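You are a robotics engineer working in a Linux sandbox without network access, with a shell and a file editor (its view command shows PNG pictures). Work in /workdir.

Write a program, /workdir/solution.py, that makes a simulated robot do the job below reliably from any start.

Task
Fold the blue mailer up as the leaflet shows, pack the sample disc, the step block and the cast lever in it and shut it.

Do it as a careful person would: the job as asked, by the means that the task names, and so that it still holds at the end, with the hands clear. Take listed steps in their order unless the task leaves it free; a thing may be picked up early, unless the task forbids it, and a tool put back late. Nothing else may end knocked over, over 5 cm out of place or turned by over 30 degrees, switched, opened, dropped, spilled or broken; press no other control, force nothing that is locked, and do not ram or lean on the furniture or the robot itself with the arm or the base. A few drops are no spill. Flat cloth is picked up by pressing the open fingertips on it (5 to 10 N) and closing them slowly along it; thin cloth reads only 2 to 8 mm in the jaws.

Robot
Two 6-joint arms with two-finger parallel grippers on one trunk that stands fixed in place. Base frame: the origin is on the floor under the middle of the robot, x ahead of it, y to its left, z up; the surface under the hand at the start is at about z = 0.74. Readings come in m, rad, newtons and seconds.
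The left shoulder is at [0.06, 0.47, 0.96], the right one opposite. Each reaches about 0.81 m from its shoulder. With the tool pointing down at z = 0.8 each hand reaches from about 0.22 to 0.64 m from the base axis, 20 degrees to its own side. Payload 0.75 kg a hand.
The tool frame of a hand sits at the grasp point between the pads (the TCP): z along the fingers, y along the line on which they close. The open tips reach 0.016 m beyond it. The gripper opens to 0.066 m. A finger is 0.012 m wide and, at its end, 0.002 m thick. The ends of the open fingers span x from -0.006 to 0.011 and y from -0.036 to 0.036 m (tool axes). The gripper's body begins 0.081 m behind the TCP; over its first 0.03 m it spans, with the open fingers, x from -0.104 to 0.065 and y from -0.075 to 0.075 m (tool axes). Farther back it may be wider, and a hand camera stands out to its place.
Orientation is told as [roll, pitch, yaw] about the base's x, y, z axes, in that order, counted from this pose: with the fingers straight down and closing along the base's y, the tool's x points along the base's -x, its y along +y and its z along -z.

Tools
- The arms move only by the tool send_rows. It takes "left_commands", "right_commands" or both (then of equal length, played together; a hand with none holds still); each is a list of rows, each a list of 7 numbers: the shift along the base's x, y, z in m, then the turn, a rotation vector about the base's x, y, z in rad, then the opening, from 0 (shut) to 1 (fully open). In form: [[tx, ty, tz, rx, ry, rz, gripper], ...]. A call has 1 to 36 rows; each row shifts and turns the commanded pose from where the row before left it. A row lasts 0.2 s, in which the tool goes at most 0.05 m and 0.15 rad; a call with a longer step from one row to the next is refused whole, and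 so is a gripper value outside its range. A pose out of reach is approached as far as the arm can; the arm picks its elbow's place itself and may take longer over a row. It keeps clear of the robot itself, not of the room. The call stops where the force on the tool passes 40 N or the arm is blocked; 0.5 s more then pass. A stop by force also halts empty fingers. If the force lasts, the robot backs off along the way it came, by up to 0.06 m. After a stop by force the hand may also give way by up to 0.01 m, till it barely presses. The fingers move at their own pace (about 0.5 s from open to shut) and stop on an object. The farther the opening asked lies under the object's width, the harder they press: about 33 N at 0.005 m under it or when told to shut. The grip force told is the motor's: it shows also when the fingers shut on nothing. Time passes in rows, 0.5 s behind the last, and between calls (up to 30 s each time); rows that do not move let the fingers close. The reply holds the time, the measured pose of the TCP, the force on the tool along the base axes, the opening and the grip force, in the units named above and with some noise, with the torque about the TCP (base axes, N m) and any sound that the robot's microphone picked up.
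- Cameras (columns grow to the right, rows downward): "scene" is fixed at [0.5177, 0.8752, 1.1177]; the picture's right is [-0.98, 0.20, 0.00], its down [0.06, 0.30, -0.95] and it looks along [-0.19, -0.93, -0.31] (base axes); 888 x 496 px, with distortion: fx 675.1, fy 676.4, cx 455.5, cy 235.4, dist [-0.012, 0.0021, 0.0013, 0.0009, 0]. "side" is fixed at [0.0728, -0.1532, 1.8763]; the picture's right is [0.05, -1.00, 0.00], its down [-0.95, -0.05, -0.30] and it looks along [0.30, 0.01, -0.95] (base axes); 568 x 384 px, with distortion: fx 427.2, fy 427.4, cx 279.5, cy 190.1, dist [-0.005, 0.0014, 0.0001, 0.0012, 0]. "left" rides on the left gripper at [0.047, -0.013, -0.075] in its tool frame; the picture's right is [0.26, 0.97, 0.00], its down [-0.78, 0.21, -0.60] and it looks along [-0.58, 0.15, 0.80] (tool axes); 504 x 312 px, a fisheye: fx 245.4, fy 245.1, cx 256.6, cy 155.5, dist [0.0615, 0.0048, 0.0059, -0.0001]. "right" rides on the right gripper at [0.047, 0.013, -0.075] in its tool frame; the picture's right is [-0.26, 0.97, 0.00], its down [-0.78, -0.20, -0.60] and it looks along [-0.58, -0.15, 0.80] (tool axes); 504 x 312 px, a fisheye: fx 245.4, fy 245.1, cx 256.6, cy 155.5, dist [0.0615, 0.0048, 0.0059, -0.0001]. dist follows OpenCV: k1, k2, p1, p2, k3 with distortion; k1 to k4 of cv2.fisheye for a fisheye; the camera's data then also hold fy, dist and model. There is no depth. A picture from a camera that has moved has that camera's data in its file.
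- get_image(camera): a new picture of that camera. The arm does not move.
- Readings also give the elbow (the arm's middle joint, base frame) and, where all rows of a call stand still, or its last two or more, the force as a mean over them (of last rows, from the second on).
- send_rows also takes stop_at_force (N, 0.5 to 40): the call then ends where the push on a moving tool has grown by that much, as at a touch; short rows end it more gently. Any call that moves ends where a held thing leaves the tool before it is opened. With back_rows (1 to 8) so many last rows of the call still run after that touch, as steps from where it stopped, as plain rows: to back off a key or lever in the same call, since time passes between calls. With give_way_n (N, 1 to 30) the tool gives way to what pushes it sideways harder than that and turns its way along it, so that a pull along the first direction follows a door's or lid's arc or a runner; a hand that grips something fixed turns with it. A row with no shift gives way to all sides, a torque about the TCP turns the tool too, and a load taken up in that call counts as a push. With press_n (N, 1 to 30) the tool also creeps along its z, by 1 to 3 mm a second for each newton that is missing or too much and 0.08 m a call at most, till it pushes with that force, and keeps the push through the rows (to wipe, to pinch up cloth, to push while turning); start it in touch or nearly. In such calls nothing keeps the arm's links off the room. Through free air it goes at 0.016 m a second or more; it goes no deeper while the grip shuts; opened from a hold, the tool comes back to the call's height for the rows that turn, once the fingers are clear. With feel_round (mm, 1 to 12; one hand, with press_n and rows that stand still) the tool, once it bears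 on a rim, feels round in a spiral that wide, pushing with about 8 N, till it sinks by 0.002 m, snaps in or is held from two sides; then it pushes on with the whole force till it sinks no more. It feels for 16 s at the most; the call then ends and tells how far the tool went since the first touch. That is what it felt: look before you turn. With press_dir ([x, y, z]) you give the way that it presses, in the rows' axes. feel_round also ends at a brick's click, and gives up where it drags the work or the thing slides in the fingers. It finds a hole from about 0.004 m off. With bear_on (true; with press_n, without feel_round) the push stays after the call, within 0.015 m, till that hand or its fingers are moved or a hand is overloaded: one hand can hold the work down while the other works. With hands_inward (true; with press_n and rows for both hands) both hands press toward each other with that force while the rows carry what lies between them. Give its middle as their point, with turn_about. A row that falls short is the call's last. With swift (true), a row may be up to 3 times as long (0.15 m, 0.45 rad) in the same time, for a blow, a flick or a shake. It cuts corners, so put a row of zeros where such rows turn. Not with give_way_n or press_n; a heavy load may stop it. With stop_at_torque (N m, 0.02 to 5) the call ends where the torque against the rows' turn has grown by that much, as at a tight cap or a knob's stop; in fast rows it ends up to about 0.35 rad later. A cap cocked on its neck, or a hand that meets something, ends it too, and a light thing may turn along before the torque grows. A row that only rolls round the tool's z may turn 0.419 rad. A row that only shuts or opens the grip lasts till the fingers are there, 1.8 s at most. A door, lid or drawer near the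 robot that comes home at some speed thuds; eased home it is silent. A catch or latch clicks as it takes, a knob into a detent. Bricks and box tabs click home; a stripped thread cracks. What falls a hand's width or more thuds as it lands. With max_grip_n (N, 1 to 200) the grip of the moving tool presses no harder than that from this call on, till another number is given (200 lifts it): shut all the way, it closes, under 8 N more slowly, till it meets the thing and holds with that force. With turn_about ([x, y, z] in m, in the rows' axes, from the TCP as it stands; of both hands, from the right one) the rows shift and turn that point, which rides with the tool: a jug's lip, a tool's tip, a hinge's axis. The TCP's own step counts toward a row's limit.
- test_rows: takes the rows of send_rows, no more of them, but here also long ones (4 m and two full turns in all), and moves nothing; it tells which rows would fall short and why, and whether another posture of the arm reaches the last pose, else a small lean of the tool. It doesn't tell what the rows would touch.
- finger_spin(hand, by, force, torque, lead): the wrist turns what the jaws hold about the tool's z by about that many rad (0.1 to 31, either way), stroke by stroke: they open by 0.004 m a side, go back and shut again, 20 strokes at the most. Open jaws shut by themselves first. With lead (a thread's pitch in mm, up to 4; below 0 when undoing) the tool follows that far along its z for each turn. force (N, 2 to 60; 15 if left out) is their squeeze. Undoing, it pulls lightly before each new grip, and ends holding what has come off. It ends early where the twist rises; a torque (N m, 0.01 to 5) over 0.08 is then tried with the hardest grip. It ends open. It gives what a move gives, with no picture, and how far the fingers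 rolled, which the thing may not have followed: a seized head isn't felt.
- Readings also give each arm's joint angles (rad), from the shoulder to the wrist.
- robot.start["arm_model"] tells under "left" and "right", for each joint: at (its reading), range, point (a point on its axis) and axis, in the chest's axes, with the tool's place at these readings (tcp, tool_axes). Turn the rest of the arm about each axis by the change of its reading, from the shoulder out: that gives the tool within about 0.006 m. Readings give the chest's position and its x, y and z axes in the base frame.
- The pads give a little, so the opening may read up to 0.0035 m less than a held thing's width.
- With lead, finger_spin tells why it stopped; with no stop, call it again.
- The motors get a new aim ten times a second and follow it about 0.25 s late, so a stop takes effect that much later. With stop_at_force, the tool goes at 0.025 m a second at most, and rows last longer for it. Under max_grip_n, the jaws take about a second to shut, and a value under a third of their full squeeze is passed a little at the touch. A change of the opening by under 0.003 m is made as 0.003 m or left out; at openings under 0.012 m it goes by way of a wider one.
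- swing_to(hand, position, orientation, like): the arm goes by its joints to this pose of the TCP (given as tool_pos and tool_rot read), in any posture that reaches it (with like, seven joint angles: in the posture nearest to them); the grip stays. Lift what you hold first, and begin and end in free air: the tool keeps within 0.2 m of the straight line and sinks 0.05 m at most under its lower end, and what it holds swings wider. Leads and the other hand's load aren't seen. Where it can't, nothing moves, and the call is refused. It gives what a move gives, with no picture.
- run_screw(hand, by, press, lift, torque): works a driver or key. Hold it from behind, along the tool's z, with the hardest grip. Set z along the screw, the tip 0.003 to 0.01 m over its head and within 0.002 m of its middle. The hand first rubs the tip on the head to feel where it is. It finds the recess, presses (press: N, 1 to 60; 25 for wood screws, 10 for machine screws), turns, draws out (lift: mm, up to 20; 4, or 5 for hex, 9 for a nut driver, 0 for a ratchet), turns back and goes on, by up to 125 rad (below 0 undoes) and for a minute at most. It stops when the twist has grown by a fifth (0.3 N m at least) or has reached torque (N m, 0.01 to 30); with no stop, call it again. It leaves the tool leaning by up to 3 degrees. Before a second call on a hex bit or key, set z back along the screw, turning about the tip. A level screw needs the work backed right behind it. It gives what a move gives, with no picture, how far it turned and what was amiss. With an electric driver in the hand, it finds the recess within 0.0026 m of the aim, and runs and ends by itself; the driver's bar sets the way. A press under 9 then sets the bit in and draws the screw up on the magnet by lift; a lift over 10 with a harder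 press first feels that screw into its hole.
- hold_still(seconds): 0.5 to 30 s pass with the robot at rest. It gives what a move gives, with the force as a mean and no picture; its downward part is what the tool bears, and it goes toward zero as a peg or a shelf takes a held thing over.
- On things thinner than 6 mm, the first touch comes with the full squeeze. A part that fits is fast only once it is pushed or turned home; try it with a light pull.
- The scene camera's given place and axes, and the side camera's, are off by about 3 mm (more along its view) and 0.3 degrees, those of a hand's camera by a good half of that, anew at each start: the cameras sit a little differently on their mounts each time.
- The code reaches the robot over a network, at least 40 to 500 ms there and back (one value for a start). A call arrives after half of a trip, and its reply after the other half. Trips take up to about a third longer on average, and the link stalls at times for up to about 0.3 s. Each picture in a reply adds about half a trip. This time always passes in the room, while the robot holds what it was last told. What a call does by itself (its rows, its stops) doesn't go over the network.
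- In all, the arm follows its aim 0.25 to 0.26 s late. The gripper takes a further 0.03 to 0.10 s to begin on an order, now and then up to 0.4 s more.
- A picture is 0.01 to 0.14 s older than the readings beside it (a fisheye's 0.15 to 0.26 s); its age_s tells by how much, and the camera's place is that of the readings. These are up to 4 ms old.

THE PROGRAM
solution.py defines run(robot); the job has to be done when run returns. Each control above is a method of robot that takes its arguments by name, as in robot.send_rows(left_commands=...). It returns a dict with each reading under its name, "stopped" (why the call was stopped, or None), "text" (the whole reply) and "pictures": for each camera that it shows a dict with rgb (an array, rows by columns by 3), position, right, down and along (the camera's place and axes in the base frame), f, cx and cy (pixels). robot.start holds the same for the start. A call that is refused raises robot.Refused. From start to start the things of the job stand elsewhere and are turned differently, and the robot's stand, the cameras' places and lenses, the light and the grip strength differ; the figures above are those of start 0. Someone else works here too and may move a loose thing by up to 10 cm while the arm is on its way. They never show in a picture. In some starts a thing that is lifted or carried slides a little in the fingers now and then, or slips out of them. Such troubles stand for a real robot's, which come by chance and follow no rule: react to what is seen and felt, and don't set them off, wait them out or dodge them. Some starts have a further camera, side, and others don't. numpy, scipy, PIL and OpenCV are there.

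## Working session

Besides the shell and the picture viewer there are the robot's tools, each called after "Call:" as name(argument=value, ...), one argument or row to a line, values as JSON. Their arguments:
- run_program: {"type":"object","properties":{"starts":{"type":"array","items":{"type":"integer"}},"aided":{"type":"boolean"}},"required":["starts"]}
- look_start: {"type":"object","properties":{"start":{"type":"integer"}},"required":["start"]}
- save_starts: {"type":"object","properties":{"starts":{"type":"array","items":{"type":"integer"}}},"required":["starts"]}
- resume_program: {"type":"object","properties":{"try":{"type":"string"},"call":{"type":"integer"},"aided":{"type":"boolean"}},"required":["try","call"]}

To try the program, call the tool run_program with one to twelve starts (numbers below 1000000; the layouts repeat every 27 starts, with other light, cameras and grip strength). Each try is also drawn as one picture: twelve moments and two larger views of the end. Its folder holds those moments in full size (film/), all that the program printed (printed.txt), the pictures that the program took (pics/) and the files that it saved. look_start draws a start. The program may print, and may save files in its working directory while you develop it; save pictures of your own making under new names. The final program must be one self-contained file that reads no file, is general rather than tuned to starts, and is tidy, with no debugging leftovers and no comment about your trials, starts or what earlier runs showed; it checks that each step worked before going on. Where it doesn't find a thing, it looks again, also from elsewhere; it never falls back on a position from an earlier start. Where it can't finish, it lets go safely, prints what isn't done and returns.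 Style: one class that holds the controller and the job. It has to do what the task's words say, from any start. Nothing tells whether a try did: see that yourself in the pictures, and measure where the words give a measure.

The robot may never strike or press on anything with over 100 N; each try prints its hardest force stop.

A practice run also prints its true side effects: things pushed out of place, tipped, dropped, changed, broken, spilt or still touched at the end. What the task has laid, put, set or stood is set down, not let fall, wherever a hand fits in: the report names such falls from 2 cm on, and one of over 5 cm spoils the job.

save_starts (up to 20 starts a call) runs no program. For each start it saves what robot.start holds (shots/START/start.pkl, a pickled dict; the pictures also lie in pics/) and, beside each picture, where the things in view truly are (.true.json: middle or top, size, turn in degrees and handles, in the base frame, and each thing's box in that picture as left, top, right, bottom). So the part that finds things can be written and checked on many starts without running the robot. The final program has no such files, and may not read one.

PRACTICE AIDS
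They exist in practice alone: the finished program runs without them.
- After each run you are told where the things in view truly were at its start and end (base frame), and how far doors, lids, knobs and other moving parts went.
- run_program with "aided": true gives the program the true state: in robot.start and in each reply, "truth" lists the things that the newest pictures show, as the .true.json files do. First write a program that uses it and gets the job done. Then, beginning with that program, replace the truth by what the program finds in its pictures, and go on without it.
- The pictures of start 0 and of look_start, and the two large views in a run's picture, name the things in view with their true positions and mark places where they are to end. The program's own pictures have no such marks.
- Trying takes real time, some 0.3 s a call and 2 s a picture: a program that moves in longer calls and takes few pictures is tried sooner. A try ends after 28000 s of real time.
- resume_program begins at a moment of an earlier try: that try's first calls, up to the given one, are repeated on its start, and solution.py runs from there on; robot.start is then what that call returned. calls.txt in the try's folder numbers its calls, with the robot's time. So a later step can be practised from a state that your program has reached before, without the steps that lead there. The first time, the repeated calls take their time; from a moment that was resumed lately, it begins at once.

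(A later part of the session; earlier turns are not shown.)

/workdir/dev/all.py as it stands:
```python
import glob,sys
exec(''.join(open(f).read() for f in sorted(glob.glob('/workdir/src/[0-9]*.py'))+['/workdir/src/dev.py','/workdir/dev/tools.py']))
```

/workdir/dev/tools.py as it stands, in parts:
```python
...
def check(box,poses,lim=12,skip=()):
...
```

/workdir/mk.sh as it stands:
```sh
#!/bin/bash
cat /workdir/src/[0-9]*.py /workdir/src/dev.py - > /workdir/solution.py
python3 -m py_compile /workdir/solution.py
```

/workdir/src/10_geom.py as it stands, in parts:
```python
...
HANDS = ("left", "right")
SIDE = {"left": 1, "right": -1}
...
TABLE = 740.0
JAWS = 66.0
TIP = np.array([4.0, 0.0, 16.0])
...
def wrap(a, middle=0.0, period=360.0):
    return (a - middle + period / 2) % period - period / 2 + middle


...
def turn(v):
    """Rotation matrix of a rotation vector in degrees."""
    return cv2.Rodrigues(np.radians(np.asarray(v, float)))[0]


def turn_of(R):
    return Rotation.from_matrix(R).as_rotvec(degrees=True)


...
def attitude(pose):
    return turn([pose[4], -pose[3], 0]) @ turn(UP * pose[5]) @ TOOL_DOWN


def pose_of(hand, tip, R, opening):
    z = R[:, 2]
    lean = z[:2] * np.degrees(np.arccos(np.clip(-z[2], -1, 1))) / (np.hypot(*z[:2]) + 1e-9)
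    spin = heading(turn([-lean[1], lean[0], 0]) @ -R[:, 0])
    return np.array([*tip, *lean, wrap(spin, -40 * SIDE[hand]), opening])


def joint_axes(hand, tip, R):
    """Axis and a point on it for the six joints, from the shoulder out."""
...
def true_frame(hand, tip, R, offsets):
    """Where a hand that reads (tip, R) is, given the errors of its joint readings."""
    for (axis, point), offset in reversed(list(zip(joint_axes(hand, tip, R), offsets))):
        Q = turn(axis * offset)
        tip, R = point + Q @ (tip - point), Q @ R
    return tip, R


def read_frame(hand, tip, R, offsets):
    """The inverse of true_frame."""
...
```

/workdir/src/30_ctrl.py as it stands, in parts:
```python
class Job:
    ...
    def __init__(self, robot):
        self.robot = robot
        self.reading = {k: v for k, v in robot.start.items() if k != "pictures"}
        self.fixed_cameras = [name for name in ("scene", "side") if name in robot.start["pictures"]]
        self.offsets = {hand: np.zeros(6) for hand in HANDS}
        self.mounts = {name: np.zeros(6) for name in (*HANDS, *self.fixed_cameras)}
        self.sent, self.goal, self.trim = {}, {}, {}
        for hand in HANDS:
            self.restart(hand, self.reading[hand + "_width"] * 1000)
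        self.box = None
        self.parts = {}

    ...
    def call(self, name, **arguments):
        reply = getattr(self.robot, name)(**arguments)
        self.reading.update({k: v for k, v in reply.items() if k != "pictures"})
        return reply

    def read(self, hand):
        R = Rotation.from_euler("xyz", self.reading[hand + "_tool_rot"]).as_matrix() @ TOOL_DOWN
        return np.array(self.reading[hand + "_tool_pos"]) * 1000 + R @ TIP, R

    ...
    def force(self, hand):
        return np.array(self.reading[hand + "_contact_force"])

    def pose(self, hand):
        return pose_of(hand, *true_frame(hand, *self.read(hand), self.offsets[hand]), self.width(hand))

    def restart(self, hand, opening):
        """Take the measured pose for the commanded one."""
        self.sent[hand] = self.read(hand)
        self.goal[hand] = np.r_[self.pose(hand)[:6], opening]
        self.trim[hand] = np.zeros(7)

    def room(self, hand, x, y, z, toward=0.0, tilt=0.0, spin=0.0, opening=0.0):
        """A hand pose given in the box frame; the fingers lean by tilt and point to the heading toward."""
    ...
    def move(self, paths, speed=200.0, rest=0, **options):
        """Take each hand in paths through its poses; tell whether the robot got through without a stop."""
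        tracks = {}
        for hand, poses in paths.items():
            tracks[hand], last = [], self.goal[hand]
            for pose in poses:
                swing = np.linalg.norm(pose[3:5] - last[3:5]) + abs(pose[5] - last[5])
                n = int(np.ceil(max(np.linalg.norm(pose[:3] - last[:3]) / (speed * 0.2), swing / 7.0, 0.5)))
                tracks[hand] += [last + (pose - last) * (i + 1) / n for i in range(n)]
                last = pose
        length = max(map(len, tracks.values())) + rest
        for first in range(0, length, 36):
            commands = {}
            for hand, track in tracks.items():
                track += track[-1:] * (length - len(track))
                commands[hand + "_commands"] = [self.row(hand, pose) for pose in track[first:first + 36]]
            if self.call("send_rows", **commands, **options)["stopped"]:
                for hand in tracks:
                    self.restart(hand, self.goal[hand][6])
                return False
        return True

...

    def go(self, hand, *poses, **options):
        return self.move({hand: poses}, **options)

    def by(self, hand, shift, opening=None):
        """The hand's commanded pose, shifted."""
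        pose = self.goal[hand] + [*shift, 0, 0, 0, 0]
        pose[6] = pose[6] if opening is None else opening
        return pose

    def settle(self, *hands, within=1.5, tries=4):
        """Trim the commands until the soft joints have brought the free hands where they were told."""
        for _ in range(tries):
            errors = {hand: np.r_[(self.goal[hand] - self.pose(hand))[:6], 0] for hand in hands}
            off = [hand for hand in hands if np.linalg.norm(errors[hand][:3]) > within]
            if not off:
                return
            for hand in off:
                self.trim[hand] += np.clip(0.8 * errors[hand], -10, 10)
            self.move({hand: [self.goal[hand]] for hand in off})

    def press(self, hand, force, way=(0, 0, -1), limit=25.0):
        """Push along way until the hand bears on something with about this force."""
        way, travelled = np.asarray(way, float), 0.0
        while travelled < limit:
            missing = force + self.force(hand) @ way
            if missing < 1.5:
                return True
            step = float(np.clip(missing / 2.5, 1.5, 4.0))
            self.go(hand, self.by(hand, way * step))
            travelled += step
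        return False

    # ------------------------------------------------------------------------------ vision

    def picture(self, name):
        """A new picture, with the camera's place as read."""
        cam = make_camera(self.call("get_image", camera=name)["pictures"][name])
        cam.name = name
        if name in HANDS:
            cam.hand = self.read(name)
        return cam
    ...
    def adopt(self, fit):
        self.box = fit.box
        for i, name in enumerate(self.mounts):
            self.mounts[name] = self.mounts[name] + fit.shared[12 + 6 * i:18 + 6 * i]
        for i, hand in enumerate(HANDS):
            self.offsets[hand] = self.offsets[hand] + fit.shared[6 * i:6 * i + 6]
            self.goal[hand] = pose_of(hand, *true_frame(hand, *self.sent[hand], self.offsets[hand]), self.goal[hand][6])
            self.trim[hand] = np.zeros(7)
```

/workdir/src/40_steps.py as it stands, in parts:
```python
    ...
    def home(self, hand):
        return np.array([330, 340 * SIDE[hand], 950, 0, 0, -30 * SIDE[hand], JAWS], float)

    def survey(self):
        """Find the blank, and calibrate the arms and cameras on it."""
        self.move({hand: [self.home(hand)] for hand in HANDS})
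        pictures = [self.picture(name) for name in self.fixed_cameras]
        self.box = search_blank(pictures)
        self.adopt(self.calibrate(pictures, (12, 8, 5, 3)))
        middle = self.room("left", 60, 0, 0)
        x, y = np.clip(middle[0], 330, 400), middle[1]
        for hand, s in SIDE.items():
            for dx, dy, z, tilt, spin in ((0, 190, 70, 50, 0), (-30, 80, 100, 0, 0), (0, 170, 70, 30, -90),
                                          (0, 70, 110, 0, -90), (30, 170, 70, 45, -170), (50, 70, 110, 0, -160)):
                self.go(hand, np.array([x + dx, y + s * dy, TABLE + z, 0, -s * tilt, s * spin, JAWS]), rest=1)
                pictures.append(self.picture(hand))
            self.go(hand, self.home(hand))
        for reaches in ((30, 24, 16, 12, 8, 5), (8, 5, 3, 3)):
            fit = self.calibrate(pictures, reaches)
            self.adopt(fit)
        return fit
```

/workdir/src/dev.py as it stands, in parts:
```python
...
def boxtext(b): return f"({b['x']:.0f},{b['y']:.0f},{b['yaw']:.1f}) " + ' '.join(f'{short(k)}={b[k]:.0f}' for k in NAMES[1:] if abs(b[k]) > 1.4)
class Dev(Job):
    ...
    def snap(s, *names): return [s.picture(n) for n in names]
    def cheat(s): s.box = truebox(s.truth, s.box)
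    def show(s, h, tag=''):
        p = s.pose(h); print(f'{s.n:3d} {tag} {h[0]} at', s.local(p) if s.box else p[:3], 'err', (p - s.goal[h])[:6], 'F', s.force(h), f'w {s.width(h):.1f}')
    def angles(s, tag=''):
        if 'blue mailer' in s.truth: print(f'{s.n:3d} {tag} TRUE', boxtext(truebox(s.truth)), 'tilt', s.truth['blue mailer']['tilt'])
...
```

```bash
cd /workdir && python3 - <<'EOF'
import pickle,numpy as np
np.set_printoptions(precision=2,suppress=True,linewidth=200,sign=' ')
for s in (20,3,41):
    o=pickle.load(open(f'runs/012_start{s}/out.pkl','rb'))
    for h in ('left','right'):
        r=[x for x in o if x[0]==h]
        for i in range(0,len(r),4):
            a,a2,b,b2=r[i:i+4]
            if s==20 or i in(0,8,12,16): print(s,h[0],a[1:5],'band',(b[8]-a[8])/2,'mean',(b[8]+a[8])/2,'creep %.2f'%np.abs(np.r_[a2[8]-a[8],b2[8]-b[8]]).max(),'dF',((b[9]-a[9])/2).round(1),'dp',((b[10]-a[10])/2).round(0))
EOF
```

```text
20 l (330, 340, 900, 0) band [ 0.18  0.61  0.32  0.18  0.33  0.17] mean [ 0.32 -0.18  0.04 -0.58  0.24  0.59] creep 0.14 dF [ 0.6  0.5 -0.6] dp [-3.  3. -5.]
20 l (330, 200, 860, 0) band [ 0.14  0.64  0.36  0.09  0.33  0.32] mean [ 0.8   0.29 -0.02 -1.2   0.7   1.33] creep 0.14 dF [ 0.6 -0.1 -1.6] dp [-2.  4. -6.]
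20 l (400, 200, 950, 20) band [ 0.19  0.62  0.15  0.2   0.36  0.17] mean [ 0.04  0.02  0.69  0.16 -0.5  -0.12] creep 0.27 dF [ 0.2 -0.8 -0.1] dp [-1.  3. -6.]
20 l (380, 250, 840, 50) band [ 0.17  0.58  0.51  0.14  0.35  0.28] mean [-0.09 -0.29  0.61 -0.5  -0.35 -0.14] creep 0.38 dF [-0.2 -0.  -1.4] dp [-5.  1. -5.]
20 l (350, 150, 850, 40) band [ 0.08  0.69  0.28  0.27  0.17 -0.07] mean [ 0.38  0.3   0.09 -0.25  1.17  0.14] creep 0.15 dF [ 0.2  0.6 -0.4] dp [-3.  2. -7.]
20 l (350, 150, 850, 0) band [ 0.18  0.59  0.53  0.2   0.22  0.16] mean [ 0.56  0.91 -0.95 -0.88  2.11  0.83] creep 0.18 dF [ 0.6 -0.8 -1. ] dp [-2.  5. -7.]
20 l (400, 420, 850, 0) band [ 0.17  0.47  0.42  0.26  0.22  0.13] mean [-0.25 -0.36  0.38 -0.22  0.21 -0.23] creep 0.13 dF [ 1.2 -0.  -1. ] dp [-4.  3. -4.]
20 l (300, 330, 830, 55) band [ 0.09  0.49  0.15  0.17  0.19 -0.14] mean [ 0.13 -0.86  0.67 -0.51  0.18 -0.56] creep 0.28 dF [ 0.1  0.6 -1.7] dp [-3. -0. -2.]
20 r (330, 340, 900, 0) band [ 0.13  0.61  0.35  0.24  0.35  0.23] mean [-0.39 -0.66 -0.02  0.97  1.24 -0.84] creep 0.28 dF [ 0.2  0.6 -1.2] dp [-4. -0. -5.]
20 r (330, 200, 860, 0) band [ 0.06  0.78  0.3   0.32  0.19  0.02] mean [-0.59 -0.05 -0.28  1.12  1.88 -1.34] creep 0.15 dF [ 0.8  0.2 -0.4] dp [-4. -2. -6.]
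20 r (400, 200, 950, 20) band [ 0.11  0.75  0.28  0.12  0.34  0.1 ] mean [-0.31 -0.14  0.78  0.67 -0.04 -0.36] creep 0.25 dF [ 0.8  0.8 -0.6] dp [-3. -0. -7.]
20 r (380, 250, 840, 50) band [ 0.21  0.61  0.41  0.2   0.27  0.08] mean [-0.61 -0.35  0.71  0.5   0.89 -0.16] creep 0.17 dF [ 0.6  0.  -1.4] dp [-5.  1. -4.]
20 r (350, 150, 850, 40) band [ 0.11  0.77  0.35  0.18  0.24 -0.01] mean [-0.71  0.14 -0.47 -1.67  2.47  1.51] creep 0.15 dF [ 0.4 -0.2 -2.2] dp [-5. -1. -7.]
20 r (350, 150, 850, 0) band [ 0.07  0.86  0.24  0.19  0.39  0.16] mean [-0.08  0.73 -0.98  0.29  2.7  -0.21] creep 0.15 dF [ 0.   0.4 -1.2] dp [-4. -3. -7.]
20 r (400, 420, 850, 0) band [ 0.04  0.59  0.1   0.15  0.51  0.02] mean [-0.9  -0.7   0.5   1.27  0.76 -1.59] creep 0.37 dF [ 0.6 -0.1 -0.2] dp [-4.  0. -4.]
20 r (300, 330, 830, 55) band [ 0.24  0.51  0.32  0.24  0.21  0.32] mean [-0.48 -1.02  0.75  0.06  1.04  0.76] creep 0.32 dF [-0.2 -0.2 -1.2] dp [-3.  2. -1.]
3 l (330, 340, 900, 0) band [ 0.22  0.66  0.64  0.25  0.03  0.21] mean [ 0.28  0.03  0.03 -0.43  0.23  0.51] creep 0.40 dF [ 0.4  0.6 -0.8] dp [-4.  4. -6.]
3 l (400, 200, 950, 20) band [ 0.02  0.41  0.61  0.22  0.22  0.08] mean [ 0.09  0.12  0.41 -0.02 -0.25 -0.02] creep 0.24 dF [ 0.2 -0.4 -0.5] dp [-3.  3. -7.]
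3 l (380, 250, 840, 50) band [ 0.2   0.39  0.57  0.44  0.23  0.01] mean [ 0.01 -0.46  1.03 -0.56 -0.25 -0.13] creep 0.22 dF [-0.3  0.7 -1. ] dp [-5.  2. -5.]
3 l (350, 150, 850, 40) band [-0.07  0.39  0.2   0.57  0.14 -0.69] mean [ 0.51  0.47 -0.39  0.61  1.42 -0.55] creep 0.49 dF [ 0.7 -0.5 -1.6] dp [-3.  2. -4.]
3 r (330, 340, 900, 0) band [ 0.06  0.51  0.73  0.25 -0.1   0.23] mean [-0.63 -0.88 -0.08  1.24  1.31 -1.24] creep 0.18 dF [ 0.1  0.8 -1.4] dp [-5. -1. -6.]
3 r (400, 200, 950, 20) band [-0.03  0.65  0.32  0.06  0.45  0.1 ] mean [-0.24 -0.17 -0.37  0.36  0.67  0.1 ] creep 0.26 dF [ 0.8 -0.2 -1.2] dp [-3. -1. -7.]
3 r (380, 250, 840, 50) band [ 0.29  0.78  0.25  0.19  0.18  0.42] mean [-0.2  -0.94  0.99  0.69  0.55  0.12] creep 0.23 dF [ 0.  -0.4 -1.4] dp [-4.  2. -5.]
3 r (350, 150, 850, 40) band [ 0.21  0.67  0.33  0.23  0.23  0.16] mean [-0.88 -0.16 -0.55 -1.9   2.59  1.7 ] creep 0.31 dF [ 0.2 -0.  -1.5] dp [-5. -0. -6.]
41 l (330, 340, 900, 0) band [-0.16  0.5   0.32  0.18  0.38 -0.19] mean [ 0.55 -0.17  0.03 -0.46  0.17  0.62] creep 0.26 dF [-0.2 -0.2 -1.9] dp [-4.  1. -4.]
41 l (400, 200, 950, 20) band [ 0.2   0.74  0.27  0.08  0.44  0.04] mean [-0.25 -0.02  0.31  0.56 -0.07 -0.72] creep 0.25 dF [ 0.5 -0.4 -1.6] dp [-2.  3. -7.]
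41 l (380, 250, 840, 50) band [ 0.07  0.61  0.48  0.24  0.19 -0.09] mean [-0.13 -0.43  0.75 -0.52 -0.36 -0.4 ] creep 0.18 dF [ 0.8  1.  -0.7] dp [-5.  1. -5.]
41 l (350, 150, 850, 40) band [ 0.12  0.69  0.4   0.01  0.33  0.26] mean [ 0.6   0.55 -0.41  0.42  1.38 -0.29] creep 0.13 dF [-0.2  1.2 -1.4] dp [-4.  2. -7.]
41 r (330, 340, 900, 0) band [ 0.12  0.33  0.73  0.21  0.04  0.23] mean [-0.89 -0.89 -0.26  1.33  1.55 -1.51] creep 0.21 dF [-0.   0.9 -1.1] dp [-5. -1. -5.]
41 r (400, 200, 950, 20) band [ 0.1   0.82  0.13  0.24  0.49  0.14] mean [-0.3  -0.4   0.37  0.42  0.35  0.02] creep 0.32 dF [-0.1 -0.6 -1.8] dp [-3.  0. -7.]
41 r (380, 250, 840, 50) band [-0.11  0.72  0.12 -0.22  0.54  0.49] mean [-0.41 -0.84  0.75  0.27  0.93  0.36] creep 0.15 dF [-0.3 -0.4 -1.6] dp [-4. -0. -4.]
41 r (350, 150, 850, 40) band [ 0.12  0.89  0.17  0.09  0.38  0.19] mean [-0.66 -0.35 -0.44 -2.1   2.65  2.27] creep 0.28 dF [-0.2  0.  -1.6] dp [-4. -0. -7.]
```

```bash
cd /workdir && python3 - <<'EOF'
import re
p='src/30_ctrl.py'; s=open(p).read()
s=s.replace("self.sent, self.goal, self.trim = {}, {}, {}","self.sent, self.goal, self.lead = {}, {}, {hand: np.zeros(6) for hand in HANDS}")
s=s.replace("""        self.trim[hand] = np.zeros(7)

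    def room""","""        self.lead[hand] = np.zeros(6)

    def room""")
a=s.index("            if self.call(\"send_rows\""); b=s.index("    def go(self")
s=s[:a]+'''            reply = self.call("send_rows", **commands, **options)
            for hand in tracks:
                if reply["stopped"] or f"{hand} hand out of reach" in reply["text"]:
                    self.restart(hand, self.goal[hand][6])
            if reply["stopped"]:
                return False
        return True

    def aim(self, hand, pose):
        return read_frame(hand, pose[:3], attitude(pose), self.offsets[hand])

    def row(self, hand, pose):
        """The row that takes the hand to pose; each joint is led by its dead band, the way it turns."""
        (p0, R0), (p1, R1) = self.aim(hand, self.goal[hand]), self.aim(hand, pose)
        J = np.array([[*np.radians(np.cross(axis, p1 - point)), *axis] for axis, point in joint_axes(hand, p1, R1)]).T
        travel = np.linalg.lstsq(J, np.r_[p1 - p0, turn_of(R1 @ R0.T)], rcond=None)[0]
        self.lead[hand] = np.clip(self.lead[hand] + 4 * travel, -DEAD_BAND, DEAD_BAND)
        (p0, R0), (p1, R1) = self.sent[hand], true_frame(hand, p1, R1, self.lead[hand])
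        shift, swing = p1 - R1 @ TIP - p0 + R0 @ TIP, turn_of(R1 @ R0.T)
        shift *= min(1.0, 49.5 / (np.linalg.norm(shift) + 1e-9))
        swing *= min(1.0, 8.5 / (np.linalg.norm(swing) + 1e-9))
        R1 = turn(swing) @ R0
        self.sent[hand], self.goal[hand] = (p0 - R0 @ TIP + shift + R1 @ TIP, R1), np.array(pose, float)
        return [*map(float, shift / 1000), *map(float, np.radians(swing)), float(np.clip(pose[6] / JAWS, 0, 1))]

'''+s[b:]
a=s.index("    def settle"); b=s.index("    def press")
s=s[:a]+'''    def settle(self, *hands, within=2.0, tries=3):
        """Correct the commands until the soft joints have brought the free hands where they were told."""
        for _ in range(tries):
            paths = {}
            for hand in hands:
                (p, R), (p0, R0) = self.read(hand), self.aim(hand, self.goal[hand])
                if np.linalg.norm(p - p0) > within or np.linalg.norm(turn_of(R @ R0.T)) > within:
                    paths[hand] = [self.goal[hand]]
                    self.goal[hand] = self.pose(hand)
                    self.sent[hand] = (self.sent[hand][0] + 0.7 * (p - p0),
                                       turn(0.7 * turn_of(R @ R0.T)) @ self.sent[hand][1])
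            if not paths:
                return
            self.move(paths)

'''+s[b:]
s=s.replace("""            self.offsets[hand] = self.offsets[hand] + fit.shared[6 * i:6 * i + 6]
            self.goal[hand] = pose_of(hand, *true_frame(hand, *self.sent[hand], self.offsets[hand]), self.goal[hand][6])
            self.trim[hand] = np.zeros(7)
""","""            aim = self.aim(hand, self.goal[hand])
            self.offsets[hand] = self.offsets[hand] + fit.shared[6 * i:6 * i + 6]
            self.goal[hand] = pose_of(hand, *true_frame(hand, *aim, self.offsets[hand]), self.goal[hand][6])
""")
s=s.replace("swing / 7.0","swing / 6.5")
open(p,'w').write(s)
p='src/10_geom.py'; s=open(p).read()
s=s.replace("UP = np","DEAD_BAND = np.array([0.12, 0.62, 0.33, 0.15, 0.25, 0.12])\nUP = np"); open(p,'w').write(s)
p='src/40_steps.py'; s=open(p).read()
s=s.replace("(30, 170, 70, 45, -170), (50, 70, 110, 0, -160)","(0, 190, 70, 35, -140), (20, 110, 110, 0, -150)").replace("(0, 70, 110, 0, -90)","(0, 90, 110, 0, -90)").replace("x, y = np.clip(middle[0], 330, 400), middle[1]","x, y = np.clip(middle[0], 330, 390), np.clip(middle[1], -60, 60)"); open(p,'w').write(s)
EOF
python3 - <<'EOF'
exec(open('/workdir/dev/all.py').read())
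for x in(330,390):
  for y in(-60,60):
    for dx, dy, z, tilt, spin in ((0, 190, 70, 50, 0), (-30, 80, 100, 0, 0), (0, 170, 70, 30, -90),(0, 90, 110, 0, -90), (0, 190, 70, 35, -140), (20, 110, 110, 0, -150)):
        print(check(None,{'left':np.array([x + dx, y + dy, TABLE + z, 0, -tilt, spin, JAWS])}),end=' ')
    print()
for sp in(-180,-150,-90,0):
  print([check(None,{'left':np.array([330,y,750,0,-t,sp,66])}) for y,t in((300,55),(150,55),(150,20),(80,0))])
EOF
./mk.sh <<'EOF'
def run(robot):
    j=Dev(robot); f=j.survey(); print(boxtext(j.box),f.good,f.share,j.offsets); j.angles()
    j.snap('side')
    def carry(h,name,to,spin_to=None):
        t=j.truth[name]; c=np.array(t['centre'])*1000; sp=wrap(t['yaw'],-30*SIDE[h],180) if name!='sample disc' else -30*SIDE[h]
        j.go(h,np.array([c[0],c[1],820,0,0,sp,66]),np.array([c[0],c[1],770,0,0,sp,66])); j.show(h); j.settle(h); j.show(h); j.snap(h)
        j.go(h,j.by(h,[0,0,-25]),speed=80); j.show(h); j.settle(h); j.show(h)
        j.go(h,j.by(h,[0,0,0],0),rest=3); j.show(h)
        j.go(h,j.by(h,[0,0,50]),np.array([*to,795,0,0,sp,0]),np.array([*to,760,0,0,sp,0])); j.show(h); j.snap(h); j.settle(h); j.show(h)
        j.go(h,j.by(h,[0,0,-15]),speed=50); j.show(h)
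        j.go(h,j.by(h,[0,0,0],66),rest=2); j.go(h,j.by(h,[0,0,70])); print(j.truth[name])
    carry('left','sample disc',(580,420)); j.snap('side'); carry('left','step block',(590,320)); j.go('left',j.home('left'))
    j.snap('side','scene'); j.cheat()
    h='left'
    j.go(h,j.room(h,30,0,80,spin=-90,opening=66),j.room(h,30,0,12,spin=-90,opening=66)); j.show(h); j.settle(h); j.show(h); j.snap(h)
    for i in range(9):
        j.go(h,j.by(h,[0,0,-3])); j.show(h); j.angles()
        if j.force(h)[2]>10: break
    j.snap('side')
    a=j.goal[h].copy(); old=dict(j.box); j.box.update(x=370,y=50,yaw=90); b=j.room(h,30,0,0,spin=-90,opening=66); b[2]=a[2]
    for k in range(1,5):
        j.go(h,a+(b-a)*k/4,speed=60); j.show(h); j.angles()
    j.go(h,j.by(h,[0,0,80])); j.snap('side','scene','left'); j.angles()
EOF
```

```text
[l R325 u35 r-94 p40 r50] [l R521 u49 r-0 p70 r-62] [l R374 u33 r-47 p30 r85] [l R530 u50 r-0 p72 r31] [l R346 u31 r-63 p30 r154] [l R521 u48 r0 p71 r94] 
[l R280 u31 r-80 p50 r58] [l R421 u31 r0 p57 r-54] [l R305 u24 r-53 p34 r108] [l R435 u32 r0 p59 r40] [l R286 u23 r-63 p37 r173] [l R430 u31 r0 p59 r103] 
[l R377 u41 r-82 p43 r40] [l R551 u56 r0 p75 r-56] [l R419 u39 r-42 p37 r84] [l R563 u58 r0 p79 r37] [l R394 u37 r-54 p36 r149] [l R556 u56 r-0 p77 r99] 
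[l R339 u37 r-73 p52 r50] [l R459 u38 r-0 p61 r-47] [l R359 u31 r-47 p39 r104] [l R474 u39 r0 p64 r46] [l R343 u30 r-55 p42 r167] [l R472 u39 r-0 p64 r109] 
['[l R280 u47 r-83 p56 r-100] f-1/table:-18 rail/table:1', '[l R314 u48 r-108 p49 r-107] f-1/table:-18 rail/table:1', '[l R362 u39 r-36 p25 r169] f-1/table:-2', '[l R472 u51 r0 p51 r124] f+1/table:10 f-1/table:10']
['[l R280 u46 r-83 p56 r-131] f-1/table:-17 rail/table:3', '[l R315 u48 r-108 p49 r-137] f-1/table:-17 rail/table:3', '[l R364 u39 r-36 p26 r138] f-1/table:-1', '[l R474 u51 r-0 p52 r94] f+1/table:10 f-1/table:10']
['[l R282 u46 r-82 p56 r168] f+1/table:5 f-1/table:5', '[l R318 u48 r-107 p49 r162] f+1/table:5 f-1/table:5', '[l R368 u39 r-35 p26 r77] f+1/table:8 f-1/table:8', '[l R478 u52 r0 p52 r34] f+1/table:10 f-1/table:10']
['[l R287 u47 r-82 p56 r78] f+1/table:-18 rail/table:1', '[l R321 u48 r-106 p49 r72] f+1/table:-18 rail/table:1', '[l R368 u39 r-35 p26 r-11] f+1/table:-2', '[l R477 u52 r0 p52 r-55] f+1/table:10 f-1/table:10']
```

Call:
run_program(
  starts=[20],
  aided=true,
)

```text
start 20: the program ran to its end; ended at 110 s after 77 calls; force stops 0; side effects: sample disc was let fall 3 cm into its place; picture: runs/013_start20/film.png
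truly, at the start (base frame, m): blue mailer middle [0.325, 0.051, 0.741], turned -93.0 degrees; sample disc middle [0.596, 0.25, 0.748], turned -76.0 degrees; blue mailer inside top [0.329, 0.051, 0.743], turned -93.0 degrees; step block middle [0.46, 0.274, 0.748], turned 102.0 degrees; cast lever middle [0.391, -0.224, 0.748], turned -147.0 degrees; blue mailer left inner wall middle [0.335, 0.259, 0.741], turned to 0.0 degrees (shut 90.0, open 0.0); blue mailer left wall top middle [0.333, 0.221, 0.741], turned to 0.0 degrees (shut 90.0, open 0.0); blue mailer left back ear middle [0.425, 0.168, 0.741], turned to 0.0 degrees (shut 90.0, open 0.0); blue mailer left outer wall middle [0.331, 0.184, 0.741], turned to 0.0 degrees (shut 90.0, open 0.0); blue mailer left lid wing middle [0.521, 0.154, 0.741], turned to 0.0 degrees (shut 90.0, open 0.0); blue mailer right outer wall middle [0.318, -0.082, 0.741], turned to 0.0 degrees (shut 90.0, open 0.0); blue mailer right front ear middle [0.224, -0.067, 0.741], turned to -0.0 degrees (shut 90.0, open 0.0); blue mailer right wall top middle [0.316, -0.12, 0.741], turned to 0.0 degrees (shut 90.0, open 0.0); blue mailer right inner wall middle [0.314, -0.157, 0.741], turned to 0.0 degrees (shut 90.0, open 0.0); blue mailer left front ear middle [0.236, 0.178, 0.741], turned to -0.0 degrees (shut 90.0, open 0.0); blue mailer right back ear middle [0.413, -0.076, 0.741], turned to 0.0 degrees (shut 90.0, open 0.0)
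truly, at the end (base frame, m): blue mailer middle [0.354, 0.036, 0.741], turned -92.0 degrees; sample disc middle [0.591, 0.242, 0.748], turned -76.0 degrees; blue mailer inside top [0.358, 0.036, 0.743], turned -92.0 degrees; step block middle [0.593, 0.32, 0.748], turned 102.0 degrees; cast lever middle [0.395, -0.229, 0.748], turned -153.0 degrees; blue mailer back wall middle [0.451, 0.032, 0.741], turned to 0.0 degrees (shut 90.0, open 0.0); blue mailer left outer wall middle [0.36, 0.169, 0.742], turned to 0.0 degrees (shut 90.0, open 0.0); blue mailer left back ear middle [0.454, 0.154, 0.742], turned to 0.0 degrees (shut 90.0, open 0.0); blue mailer front wall middle [0.259, 0.04, 0.742], turned to 0.0 degrees (shut 90.0, open 0.0); blue mailer left wall top middle [0.362, 0.206, 0.742], turned to 0.0 degrees (shut 90.0, open 0.0); blue mailer left front ear middle [0.265, 0.162, 0.742], turned to 0.0 degrees (shut 90.0, open 0.0); blue mailer left inner wall middle [0.363, 0.244, 0.742], turned to -0.0 degrees (shut 90.0, open 0.0); blue mailer lid middle [0.545, 0.028, 0.742], turned to 0.0 degrees (shut 90.0, open 0.0); blue mailer right outer wall middle [0.349, -0.097, 0.742], turned to 0.0 degrees (shut 90.0, open 0.0); blue mailer right back ear middle [0.444, -0.091, 0.742], turned to 0.0 degrees (shut 90.0, open 0.0); blue mailer left lid wing middle [0.55, 0.14, 0.742], turned to 0.0 degrees (shut 90.0, open 0.0)
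truly, parts that move: blue mailer left inner wall turns from 90 (shut) to 0 (open) degrees: 0 at the start, 0 to 0 on the way, -0 at the end; blue mailer left wall top turns from 90 (shut) to 0 (open) degrees: 0 at the start, 0 to 0 on the way, 0 at the end; blue mailer left back ear turns from 90 (shut) to 0 (open) degrees: 0 at the start, 0 to 0 on the way, 0 at the end; blue mailer left outer wall turns from 90 (shut) to 0 (open) degrees: 0 at the start, 0 to 0 on the way, 0 at the end; blue mailer left lid wing turns from 90 (shut) to 0 (open) degrees: 0 at the start, 0 to 0 on the way, 0 at the end; blue mailer right outer wall turns from 90 (shut) to 0 (open) degrees: 0 at the start, 0 to 0.1 on the way, 0 at the end; blue mailer right front ear turns from 90 (shut) to 0 (open) degrees: -0 at the start, -0 to -0 on the way, 0 at the end; blue mailer right wall top turns from 90 (shut) to 0 (open) degrees: 0 at the start, 0 to 0 on the way, 0 at the end
0.2  1.2 -0.1  0.   0. ] F [0.2 0.4 1. ] w 0.0
{'name': 'sample disc', 'centre': [0.591, 0.242, 0.748], 'size': [0.05, 0.05, 0.016], 'yaw': -76.0, 'tilt': 0, 'foot_top_z': [0.74, 0.756], 'n': 41}
 43  l at [124.7 226.7  33.9] err [-0.6 -0.9  3.9 -0.5 -1.  -0.2] F [ 0.7 -0.2  1.5] w 65.8
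 45  l at [124.8 228.3  29.2] err [-0.4  0.7 -0.8 -0.1  0.1  0.2] F [ 0.8 -0.3  0.1] w 65.8
 47  l at [125.3 227.5   6.9] err [ 0.1 -0.1  1.9  0.3 -0.   0.2] F [ 0.9 -0.1  1.4] w 65.8
 47  l at [125.3 227.5   6.9] err [ 0.1 -0.1  1.9  0.3 -0.   0.2] F [ 0.9 -0.1  1.4] w 65.8
 48  l at [125.2 227.8   6.5] err [-0.1  0.2  1.5  0.2  0.1  0.2] F [0.1 0.1 4.5] w 29.2
 49  l at [250.  282.1  15.8] err [-2.8  2.4 -4.2 -0.7  0.2  0.3] F [-2.8  0.4  0.3] w 29.2
 52  l at [253.2 280.3  19.1] err [ 0.4  0.5 -0.9 -0.2 -0.2 -0.2] F [ 1.7 -0.7 -1.3] w 29.2
 53  l at [253.6 280.6   5.5] err [ 0.7  0.7  0.5  0.  -0.3 -0.2] F [-3.3  1.8  2.7] w 29.2
{'name': 'step block', 'centre': [0.593, 0.32, 0.748], 'size': [0.082, 0.03, 0.017], 'yaw': 102.0, 'tilt': 0, 'foot_top_z': [0.74, 0.757], 'n': 55}
 59  l at [32.2  2.7 15. ] err [ 2.4  2.6  3.   0.5  0.1 -0.3] F [-0.5  0.4  0.8] w 66.0
 61  l at [30.4  0.3 12.4] err [ 0.4  0.2  0.4  0.  -0.1  0.2] F [-2.2  2.2  0.3] w 66.0
 63  l at [31.3 -1.7  9.8] err [ 1.2 -1.7  0.8  0.1 -0.3 -0. ] F [-1.7  1.6  1.3] w 66.0
 63  TRUE (325,51,-3.0)  tilt 0
 64  l at [31.4 -2.1  8. ] err [ 1.3 -2.2  2.   0.2 -0.4 -0.1] F [-1.3  1.4  1.7] w 66.0
 64  TRUE (325,51,-3.0)  tilt 0
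 65  l at [31.4 -2.   4.8] err [ 1.3 -2.   1.8  0.2 -0.3 -0.2] F [-1.2  1.8  0.8] w 66.0
 65  TRUE (325,51,-3.0)  tilt 0
 66  l at [30.7 -1.   1.5] err [ 0.6 -1.   1.5 -0.1 -0.1 -0.1] F [-3.2  3.   3.4] w 66.0
 66  TRUE (325,51,-3.0)  tilt 0
 67  l at [30.9 -1.3  1.4] err [ 0.9 -1.4  4.4  0.  -0.1 -0.3] F [-2.8  4.8  7.2] w 66.0
 67  TRUE (325,50,-3.0)  tilt 0
 68  l at [32.  -2.5  1.6] err [ 1.9 -2.6  7.6  0.1 -0.3 -0.4] F [-3.8  6.3 11.5] w 66.0
 68  TRUE (325,49,-3.0)  tilt 0
 70  l at [ 4.1 10.5  2. ] err [ 0.8 -2.9  8.   0.8 -0.3 -0.2] F [-1.5  0.6  1.6] w 66.0
 70  TRUE (329,44,-2.0)  tilt 0
 71  l at [8.6 8.  1.9] err [-0.4 -6.1  7.9  0.9  0.  -0.7] F [ 1.7 -1.5  7. ] w 66.0
 71  TRUE (334,38,-2.0)  tilt 0
 72  l at [13.5  9.1  2.1] err [-5.3 -8.8  8.1  0.8  0.5 -1.4] F [-1.9 -0.8  6.6] w 66.0
 72  TRUE (341,34,-2.0)  tilt 0
 73  l at [19.6  5.5  2.2] err [ -5.5 -10.4   8.2   0.9   0.9  -1.3] F [ 0.  -4.5  5.6] w 66.0
 73  TRUE (354,35,-2.0)  tilt 0
 77  TRUE (354,36,-2.0)  tilt 0
```

```bash
cd /workdir && cat runs/013_start20/printed.txt | cut -c1-250 | head -40
```

```text
(324,53,-2.8)  2827 0.947068676716918 {'left': array([-0.5,  0.6, -0.6,  2.9,  1.7,  0.9]), 'right': array([-0.4, -0.1, -0. ,  1.4,  0.4, -2.2])}
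 29  TRUE (325,51,-3.0)  tilt 0
 31  l at [258.7 211.6  22.3] err [-3.5  1.7 -7.7 -0.6 -0.3  0.1] F [ 0.3 -0.4  0.7] w 66.0
 33  l at [262.9 210.4  30.5] err [ 0.7  0.2  0.5  0.   0.4 -0.2] F [-3.5  1.7 -1.2] w 66.0
 35  l at [261.4 210.4   5.5] err [-0.9  0.3  0.5 -0.1  0.4 -0.2] F [-3.3  1.2  0.8] w 66.0
 35  l at [261.4 210.4   5.5] err [-0.9  0.3  0.5 -0.1  0.4 -0.2] F [-3.3  1.2  0.8] w 66.0
 36  l at [262.7 210.3   5. ] err [ 0.5  0.1  0.   0.2  0.3 -0.3] F [ 3.8 -1.3  6.8] w 48.8
   # 37 ['stopped in row 5 (left hand): the held thing left the tool; the commanded pose is now the measured one']
 37  l at [250.8 281.5  51.4] err [0. 0. 0. 0. 0. 0.] F [ 0.8  0.4 -0.2] w 0.0
 38  l at [250.8 281.5  51.4] err [0. 0. 0. 0. 0. 0.] F [ 0.8  0.4 -0.2] w 0.0
 39  l at [250.9 281.3  37.5] err [ 0.1 -0.2  1.2 -0.1  0.   0. ] F [0.2 0.4 1. ] w 0.0
{'name': 'sample disc', 'centre': [0.591, 0.242, 0.748], 'size': [0.05, 0.05, 0.016], 'yaw': -76.0, 'tilt': 0, 'foot_top_z': [0.74, 0.756], 'n': 41}
 43  l at [124.7 226.7  33.9] err [-0.6 -0.9  3.9 -0.5 -1.  -0.2] F [ 0.7 -0.2  1.5] w 65.8
 45  l at [124.8 228.3  29.2] err [-0.4  0.7 -0.8 -0.1  0.1  0.2] F [ 0.8 -0.3  0.1] w 65.8
 47  l at [125.3 227.5   6.9] err [ 0.1 -0.1  1.9  0.3 -0.   0.2] F [ 0.9 -0.1  1.4] w 65.8
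 47  l at [125.3 227.5   6.9] err [ 0.1 -0.1  1.9  0.3 -0.   0.2] F [ 0.9 -0.1  1.4] w 65.8
 48  l at [125.2 227.8   6.5] err [-0.1  0.2  1.5  0.2  0.1  0.2] F [0.1 0.1 4.5] w 29.2
 49  l at [250.  282.1  15.8] err [-2.8  2.4 -4.2 -0.7  0.2  0.3] F [-2.8  0.4  0.3] w 29.2
 52  l at [253.2 280.3  19.1] err [ 0.4  0.5 -0.9 -0.2 -0.2 -0.2] F [ 1.7 -0.7 -1.3] w 29.2
 53  l at [253.6 280.6   5.5] err [ 0.7  0.7  0.5  0.  -0.3 -0.2] F [-3.3  1.8  2.7] w 29.2
{'name': 'step block', 'centre': [0.593, 0.32, 0.748], 'size': [0.082, 0.03, 0.017], 'yaw': 102.0, 'tilt': 0, 'foot_top_z': [0.74, 0.757], 'n': 55}
 59  l at [32.2  2.7 15. ] err [ 2.4  2.6  3.   0.5  0.1 -0.3] F [-0.5  0.4  0.8] w 66.0
 61  l at [30.4  0.3 12.4] err [ 0.4  0.2  0.4  0.  -0.1  0.2] F [-2.2  2.2  0.3] w 66.0
 63  l at [31.3 -1.7  9.8] err [ 1.2 -1.7  0.8  0.1 -0.3 -0. ] F [-1.7  1.6  1.3] w 66.0
 63  TRUE (325,51,-3.0)  tilt 0
 64  l at [31.4 -2.1  8. ] err [ 1.3 -2.2  2.   0.2 -0.4 -0.1] F [-1.3  1.4  1.7] w 66.0
 64  TRUE (325,51,-3.0)  tilt 0
 65  l at [31.4 -2.   4.8] err [ 1.3 -2.   1.8  0.2 -0.3 -0.2] F [-1.2  1.8  0.8] w 66.0
 65  TRUE (325,51,-3.0)  tilt 0
 66  l at [30.7 -1.   1.5] err [ 0.6 -1.   1.5 -0.1 -0.1 -0.1] F [-3.2  3.   3.4] w 66.0
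 66  TRUE (325,51,-3.0)  tilt 0
 67  l at [30.9 -1.3  1.4] err [ 0.9 -1.4  4.4  0.  -0.1 -0.3] F [-2.8  4.8  7.2] w 66.0
 67  TRUE (325,50,-3.0)  tilt 0
 68  l at [32.  -2.5  1.6] err [ 1.9 -2.6  7.6  0.1 -0.3 -0.4] F [-3.8  6.3 11.5] w 66.0
 68  TRUE (325,49,-3.0)  tilt 0
 70  l at [ 4.1 10.5  2. ] err [ 0.8 -2.9  8.   0.8 -0.3 -0.2] F [-1.5  0.6  1.6] w 66.0
 70  TRUE (329,44,-2.0)  tilt 0
 71  l at [8.6 8.  1.9] err [-0.4 -6.1  7.9  0.9  0.  -0.7] F [ 1.7 -1.5  7. ] w 66.0
 71  TRUE (334,38,-2.0)  tilt 0
 72  l at [13.5  9.1  2.1] err [-5.3 -8.8  8.1  0.8  0.5 -1.4] F [-1.9 -0.8  6.6] w 66.0
```

```bash
cd /workdir && python3 - <<'EOF'
p='src/30_ctrl.py'; s=open(p).read()
a=s.index("    def press"); b=s.index("    # ------------------------------------------------------------------------------ vision")
s=s[:a]+'''    def press(self, forces, way=(0, 0, -1), limit=25.0):
        """Push along way until each hand in forces bears on something with about its force."""
        way, travelled = np.asarray(way, float), 0.0
        while travelled < limit:
            missing = {hand: force + self.force(hand) @ way for hand, force in forces.items()}
            steps = {hand: float(np.clip(lack / 2.2, 1.5, 4.0)) for hand, lack in missing.items() if lack > 1.5}
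            if not steps:
                return True
            self.move({hand: [self.by(hand, way * step)] for hand, step in steps.items()})
            travelled += max(steps.values())
        return False

'''+s[b:]
open(p,'w').write(s)
EOF
cat >> src/dev.py <<'EOF'
def carry(j,h,name,to):
    t=j.truth[name]; c=np.array(t['centre'])*1000; sp=wrap(t['yaw'],-30*SIDE[h],180) if name!='sample disc' else -30*SIDE[h]
    j.go(h,np.array([c[0],c[1],820,0,0,sp,66]),np.array([c[0],c[1],770,0,0,sp,66])); j.settle(h); j.snap(h)
    j.go(h,j.by(h,[0,0,-26]),speed=80); j.go(h,j.by(h,[0,0,0],0),rest=3); j.show(h)
    j.go(h,j.by(h,[0,0,12]),np.array([*to,756,0,0,sp,0]),speed=120); j.show(h); j.settle(h)
    j.go(h,j.by(h,[0,0,-11]),speed=50)
    j.go(h,j.by(h,[0,0,0],66),rest=2); j.go(h,j.by(h,[0,0,70])); print(j.truth[name])
def drag(j,x,y,yaw,pts,force=9,lean=25):
    old=dict(j.box)
    def at(t,z):
        j.box={**old,'x':old['x']+(x-old['x'])*t,'y':old['y']+(y-old['y'])*t,'yaw':old['yaw']+(yaw-old['yaw'])*t}
        return {h:np.array([*j.room(h,*pts[h],0)[:2],z[h],0,-lean*SIDE[h],0,0]) for h in HANDS}
    j.move({h:[at(0,dict(left=840,right=840))[h],at(0,dict(left=750,right=750))[h]] for h in HANDS}); j.settle(*HANDS)
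    j.press(dict.fromkeys(HANDS,force)); z={h:j.goal[h][2] for h in HANDS}
    for h in HANDS: j.show(h)
    for k in range(4):
        j.move({h:[at((k+i/4)/4,z)[h] for i in range(1,5)] for h in HANDS},speed=80); print(boxtext(j.box)); j.angles()
        for h in HANDS: j.show(h)
    j.move({h:[j.by(h,[0,0,90])] for h in HANDS}); j.snap('side'); j.angles(); j.cheat()
EOF
./mk.sh <<'EOF'
def run(robot):
    j=Dev(robot,('013_start20',30))
    carry(j,'left','sample disc',(580,420)); j.snap('side'); carry(j,'left','step block',(600,320)); j.go('left',j.home('left'))
    j.snap('side'); carry(j,'right','cast lever',(370,-400)); j.go('right',j.home('right'))
    j.snap('side','scene'); j.cheat()
    drag(j,370,50,90,dict(left=(140,70),right=(-10,-75)))
    j.move({h:[j.home(h)] for h in HANDS}); j.snap('side','scene')
EOF
```

```text
(no output)
```

Call:
resume_program(
  try="013_start20",
  call=30,
  aided=true,
)

```text
start 20: the program ran to its end; ended at 128 s after 56 calls; force stops 0; side effects: none; picture: runs/014_start20/film.png
truly, at the start (base frame, m): blue mailer middle [0.325, 0.051, 0.741], turned -93.0 degrees; sample disc middle [0.596, 0.25, 0.748], turned -76.0 degrees; blue mailer inside top [0.329, 0.051, 0.743], turned -93.0 degrees; step block middle [0.46, 0.274, 0.748], turned 102.0 degrees; cast lever middle [0.391, -0.224, 0.748], turned -147.0 degrees; blue mailer left inner wall middle [0.335, 0.259, 0.741], turned to 0.0 degrees (shut 90.0, open 0.0); blue mailer left wall top middle [0.333, 0.221, 0.741], turned to 0.0 degrees (shut 90.0, open 0.0); blue mailer left back ear middle [0.425, 0.168, 0.741], turned to 0.0 degrees (shut 90.0, open 0.0); blue mailer left outer wall middle [0.331, 0.184, 0.741],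 turned to 0.0 degrees (shut 90.0, open 0.0); blue mailer left lid wing middle [0.521, 0.154, 0.741], turned to 0.0 degrees (shut 90.0, open 0.0); blue mailer right outer wall middle [0.318, -0.082, 0.741], turned to 0.0 degrees (shut 90.0, open 0.0); blue mailer right front ear middle [0.224, -0.067, 0.741], turned to -0.0 degrees (shut 90.0, open 0.0); blue mailer right wall top middle [0.316, -0.12, 0.741], turned to 0.0 degrees (shut 90.0, open 0.0); blue mailer right inner wall middle [0.314, -0.157, 0.741], turned to 0.0 degrees (shut 90.0, open 0.0); blue mailer left front ear middle [0.236, 0.178, 0.741], turned to -0.0 degrees (shut 90.0, open 0.0); blue mailer right back ear middle [0.413, -0.076, 0.741], turned to 0.0 degrees (shut 90.0, open 0.0)
truly, at the end (base frame, m): blue mailer middle [0.38, 0.092, 0.742], turned -46.0 degrees; sample disc middle [0.655, 0.297, 0.748], turned -88.0 degrees; blue mailer inside top [0.383, 0.095, 0.743], turned -46.0 degrees; step block middle [0.606, 0.373, 0.748], turned 59.0 degrees; cast lever middle [0.367, -0.402, 0.748], turned -147.0 degrees; blue mailer left back ear middle [0.362, 0.246, 0.742], turned to 0.1 degrees (shut 90.0, open 0.0); blue mailer left lid wing middle [0.438, 0.307, 0.742], turned to 0.2 degrees (shut 90.0, open 0.0); blue mailer left inner wall middle [0.235, 0.241, 0.742], turned to 0.1 degrees (shut 90.0, open 0.0); blue mailer left wall top middle [0.261, 0.215, 0.742], turned to 0.2 degrees (shut 90.0, open 0.0); blue mailer left outer wall middle [0.287, 0.188, 0.742], turned to 0.0 degrees (shut 90.0, open 0.0); blue mailer back wall middle [0.449, 0.16, 0.742], turned to 0.0 degrees (shut 90.0, open 0.0); blue mailer lid middle [0.516, 0.226, 0.742], turned to -0.0 degrees (shut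 90.0, open 0.0); blue mailer left front ear middle [0.227, 0.114, 0.742], turned to 0.1 degrees (shut 90.0, open 0.0); blue mailer tuck flap middle [0.581, 0.289, 0.741], turned to 0.0 degrees (shut 90.0, open 0.0); blue mailer right front ear middle [0.398, -0.061, 0.742], turned to 0.1 degrees (shut 90.0, open 0.0); blue mailer front wall middle [0.312, 0.026, 0.742], turned to 0.1 degrees (shut 90.0, open 0.0)
truly, parts that move: blue mailer left inner wall turns from 90 (shut) to 0 (open) degrees: 0 at the start, 0 to 0.1 on the way, 0.1 at the end; blue mailer left wall top turns from 90 (shut) to 0 (open) degrees: 0 at the start, 0 to 0.2 on the way, 0.2 at the end; blue mailer left back ear turns from 90 (shut) to 0 (open) degrees: 0 at the start, 0 to 0.3 on the way, 0.1 at the end; blue mailer left outer wall turns from 90 (shut) to 0 (open) degrees: 0 at the start, 0 to 0 on the way, 0 at the end; blue mailer left lid wing turns from 90 (shut) to 0 (open) degrees: 0 at the start, 0 to 0.2 on the way, 0.2 at the end; blue mailer right outer wall turns from 90 (shut) to 0 (open) degrees: 0 at the start, 0 to 0 on the way, 0 at the end; blue mailer right front ear turns from 90 (shut) to 0 (open) degrees: -0 at the start, -0 to 0.1 on the way, 0.1 at the end; blue mailer right wall top turns from 90 (shut) to 0 (open) degrees: 0 at the start, 0 to 0 on the way, 0 at the end
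 37  l at [255.6 211.7   7.3] err [-6.5  1.8  3.3  0.2 -0.2 -0.3] F [ 3.  -1.7  8.6] w 48.8
   # 38 ['stopped in row 6 (left hand): the held thing left the tool; the commanded pose is now the measured one']
 38  l at [241.9 302.9  17.8] err [0. 0. 0. 0. 0. 0.] F [ 0.2 -0.5  0.2] w 0.0
{'name': 'sample disc', 'centre': [0.589, 0.274, 0.748], 'size': [0.05, 0.05, 0.016], 'yaw': -76.0, 'tilt': 0, 'foot_top_z': [0.74, 0.756], 'n': 41}
 47  l at [125.8 228.3   4. ] err [ 0.6  0.7 -0.  -0.2 -0.4  0. ] F [0.7 0.2 5. ] w 29.2
 48  l at [260.2 281.   11.4] err [-2.6  0.8 -4.6 -0.8 -0.   0.5] F [-5.5  1.9  0.3] w 29.2
{'name': 'step block', 'centre': [0.603, 0.318, 0.748], 'size': [0.082, 0.03, 0.017], 'yaw': 101.0, 'tilt': 0, 'foot_top_z': [0.74, 0.757], 'n': 54}
 61  r at [  79.8 -274.     3. ] err [-0.6 -0.8 -1.  -0.3  0.2  0.1] F [-0.9 -1.   5.8] w 29.8
 62  r at [  66.2 -449.7   15.8] err [-1.6  0.4 -0.2 -0.4  0.6 -0. ] F [ 2.5  0.5 -2.2] w 29.8
{'name': 'cast lever', 'centre': [0.367, -0.402, 0.748], 'size': [0.072, 0.035, 0.017], 'yaw': -147.0, 'tilt': 0, 'foot_top_z': [0.74, 0.757], 'n': 65}
 77  l at [141.4  68.    1.7] err [ 1.3 -2.   7.3  0.3 -0.5  0. ] F [-5.6  4.   9.3] w 0.0
 77  r at [ -8.2 -72.7   4.7] err [1.9 2.2 6.6 0.3 0.8 0. ] F [-2.3 -4.   9.9] w 0.0
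(336,51,20.2) 
 78  TRUE (336,63,7.0)  tilt 0
 78  l at [143.1  65.3   2.5] err [ 4.5 -3.3  8.1  0.7 -0.9  0.6] F [ 3.9 -2.7  0.9] w 0.0
 78  r at [-19.1 -61.1   4.6] err [-13.3   9.9   6.5  -0.5   0.8   1.7] F [-6.2 -2.5  9.5] w 0.0
(348,50,43.5) 
 79  TRUE (355,70,21.0)  tilt 0
 79  l at [143.7  66.6   2.5] err [ 5.   0.   8.1  0.7 -0.5  0.6] F [ 4.  -0.6 -0.1] w 0.0
 79  r at [-10.8 -62.6   4.9] err [-9.2  8.4  6.8 -0.5  0.8  1.3] F [-6.7 -4.2 11.6] w 0.0
(359,50,66.8) 
 80  TRUE (371,81,33.0)  tilt 0
 80  l at [141.9  64.9   2.7] err [ 5.4 -0.2  8.3  0.6 -0.5  0.2] F [ 3.1 -0.9 -0.2] w 0.0
 80  r at [ -5.9 -67.9   4.9] err [-4.9  6.5  6.7 -0.2  1.   1. ] F [-6.3 -4.6 10.5] w 0.0
(370,50,90.0) 
 81  TRUE (381,94,45.0)  tilt 0
 81  l at [139.7  65.5   2.9] err [ 4.5 -0.3  8.5  0.7 -0.5  0.1] F [ 2.  -0.1 -0.1] w 0.0
 81  r at [ -6.6 -75.3   4.7] err [ 0.3  3.4  6.5 -0.   1.   0.5] F [-5.6 -7.3 11.2] w 0.0
 83  TRUE (380,92,44.0)  tilt 0
```

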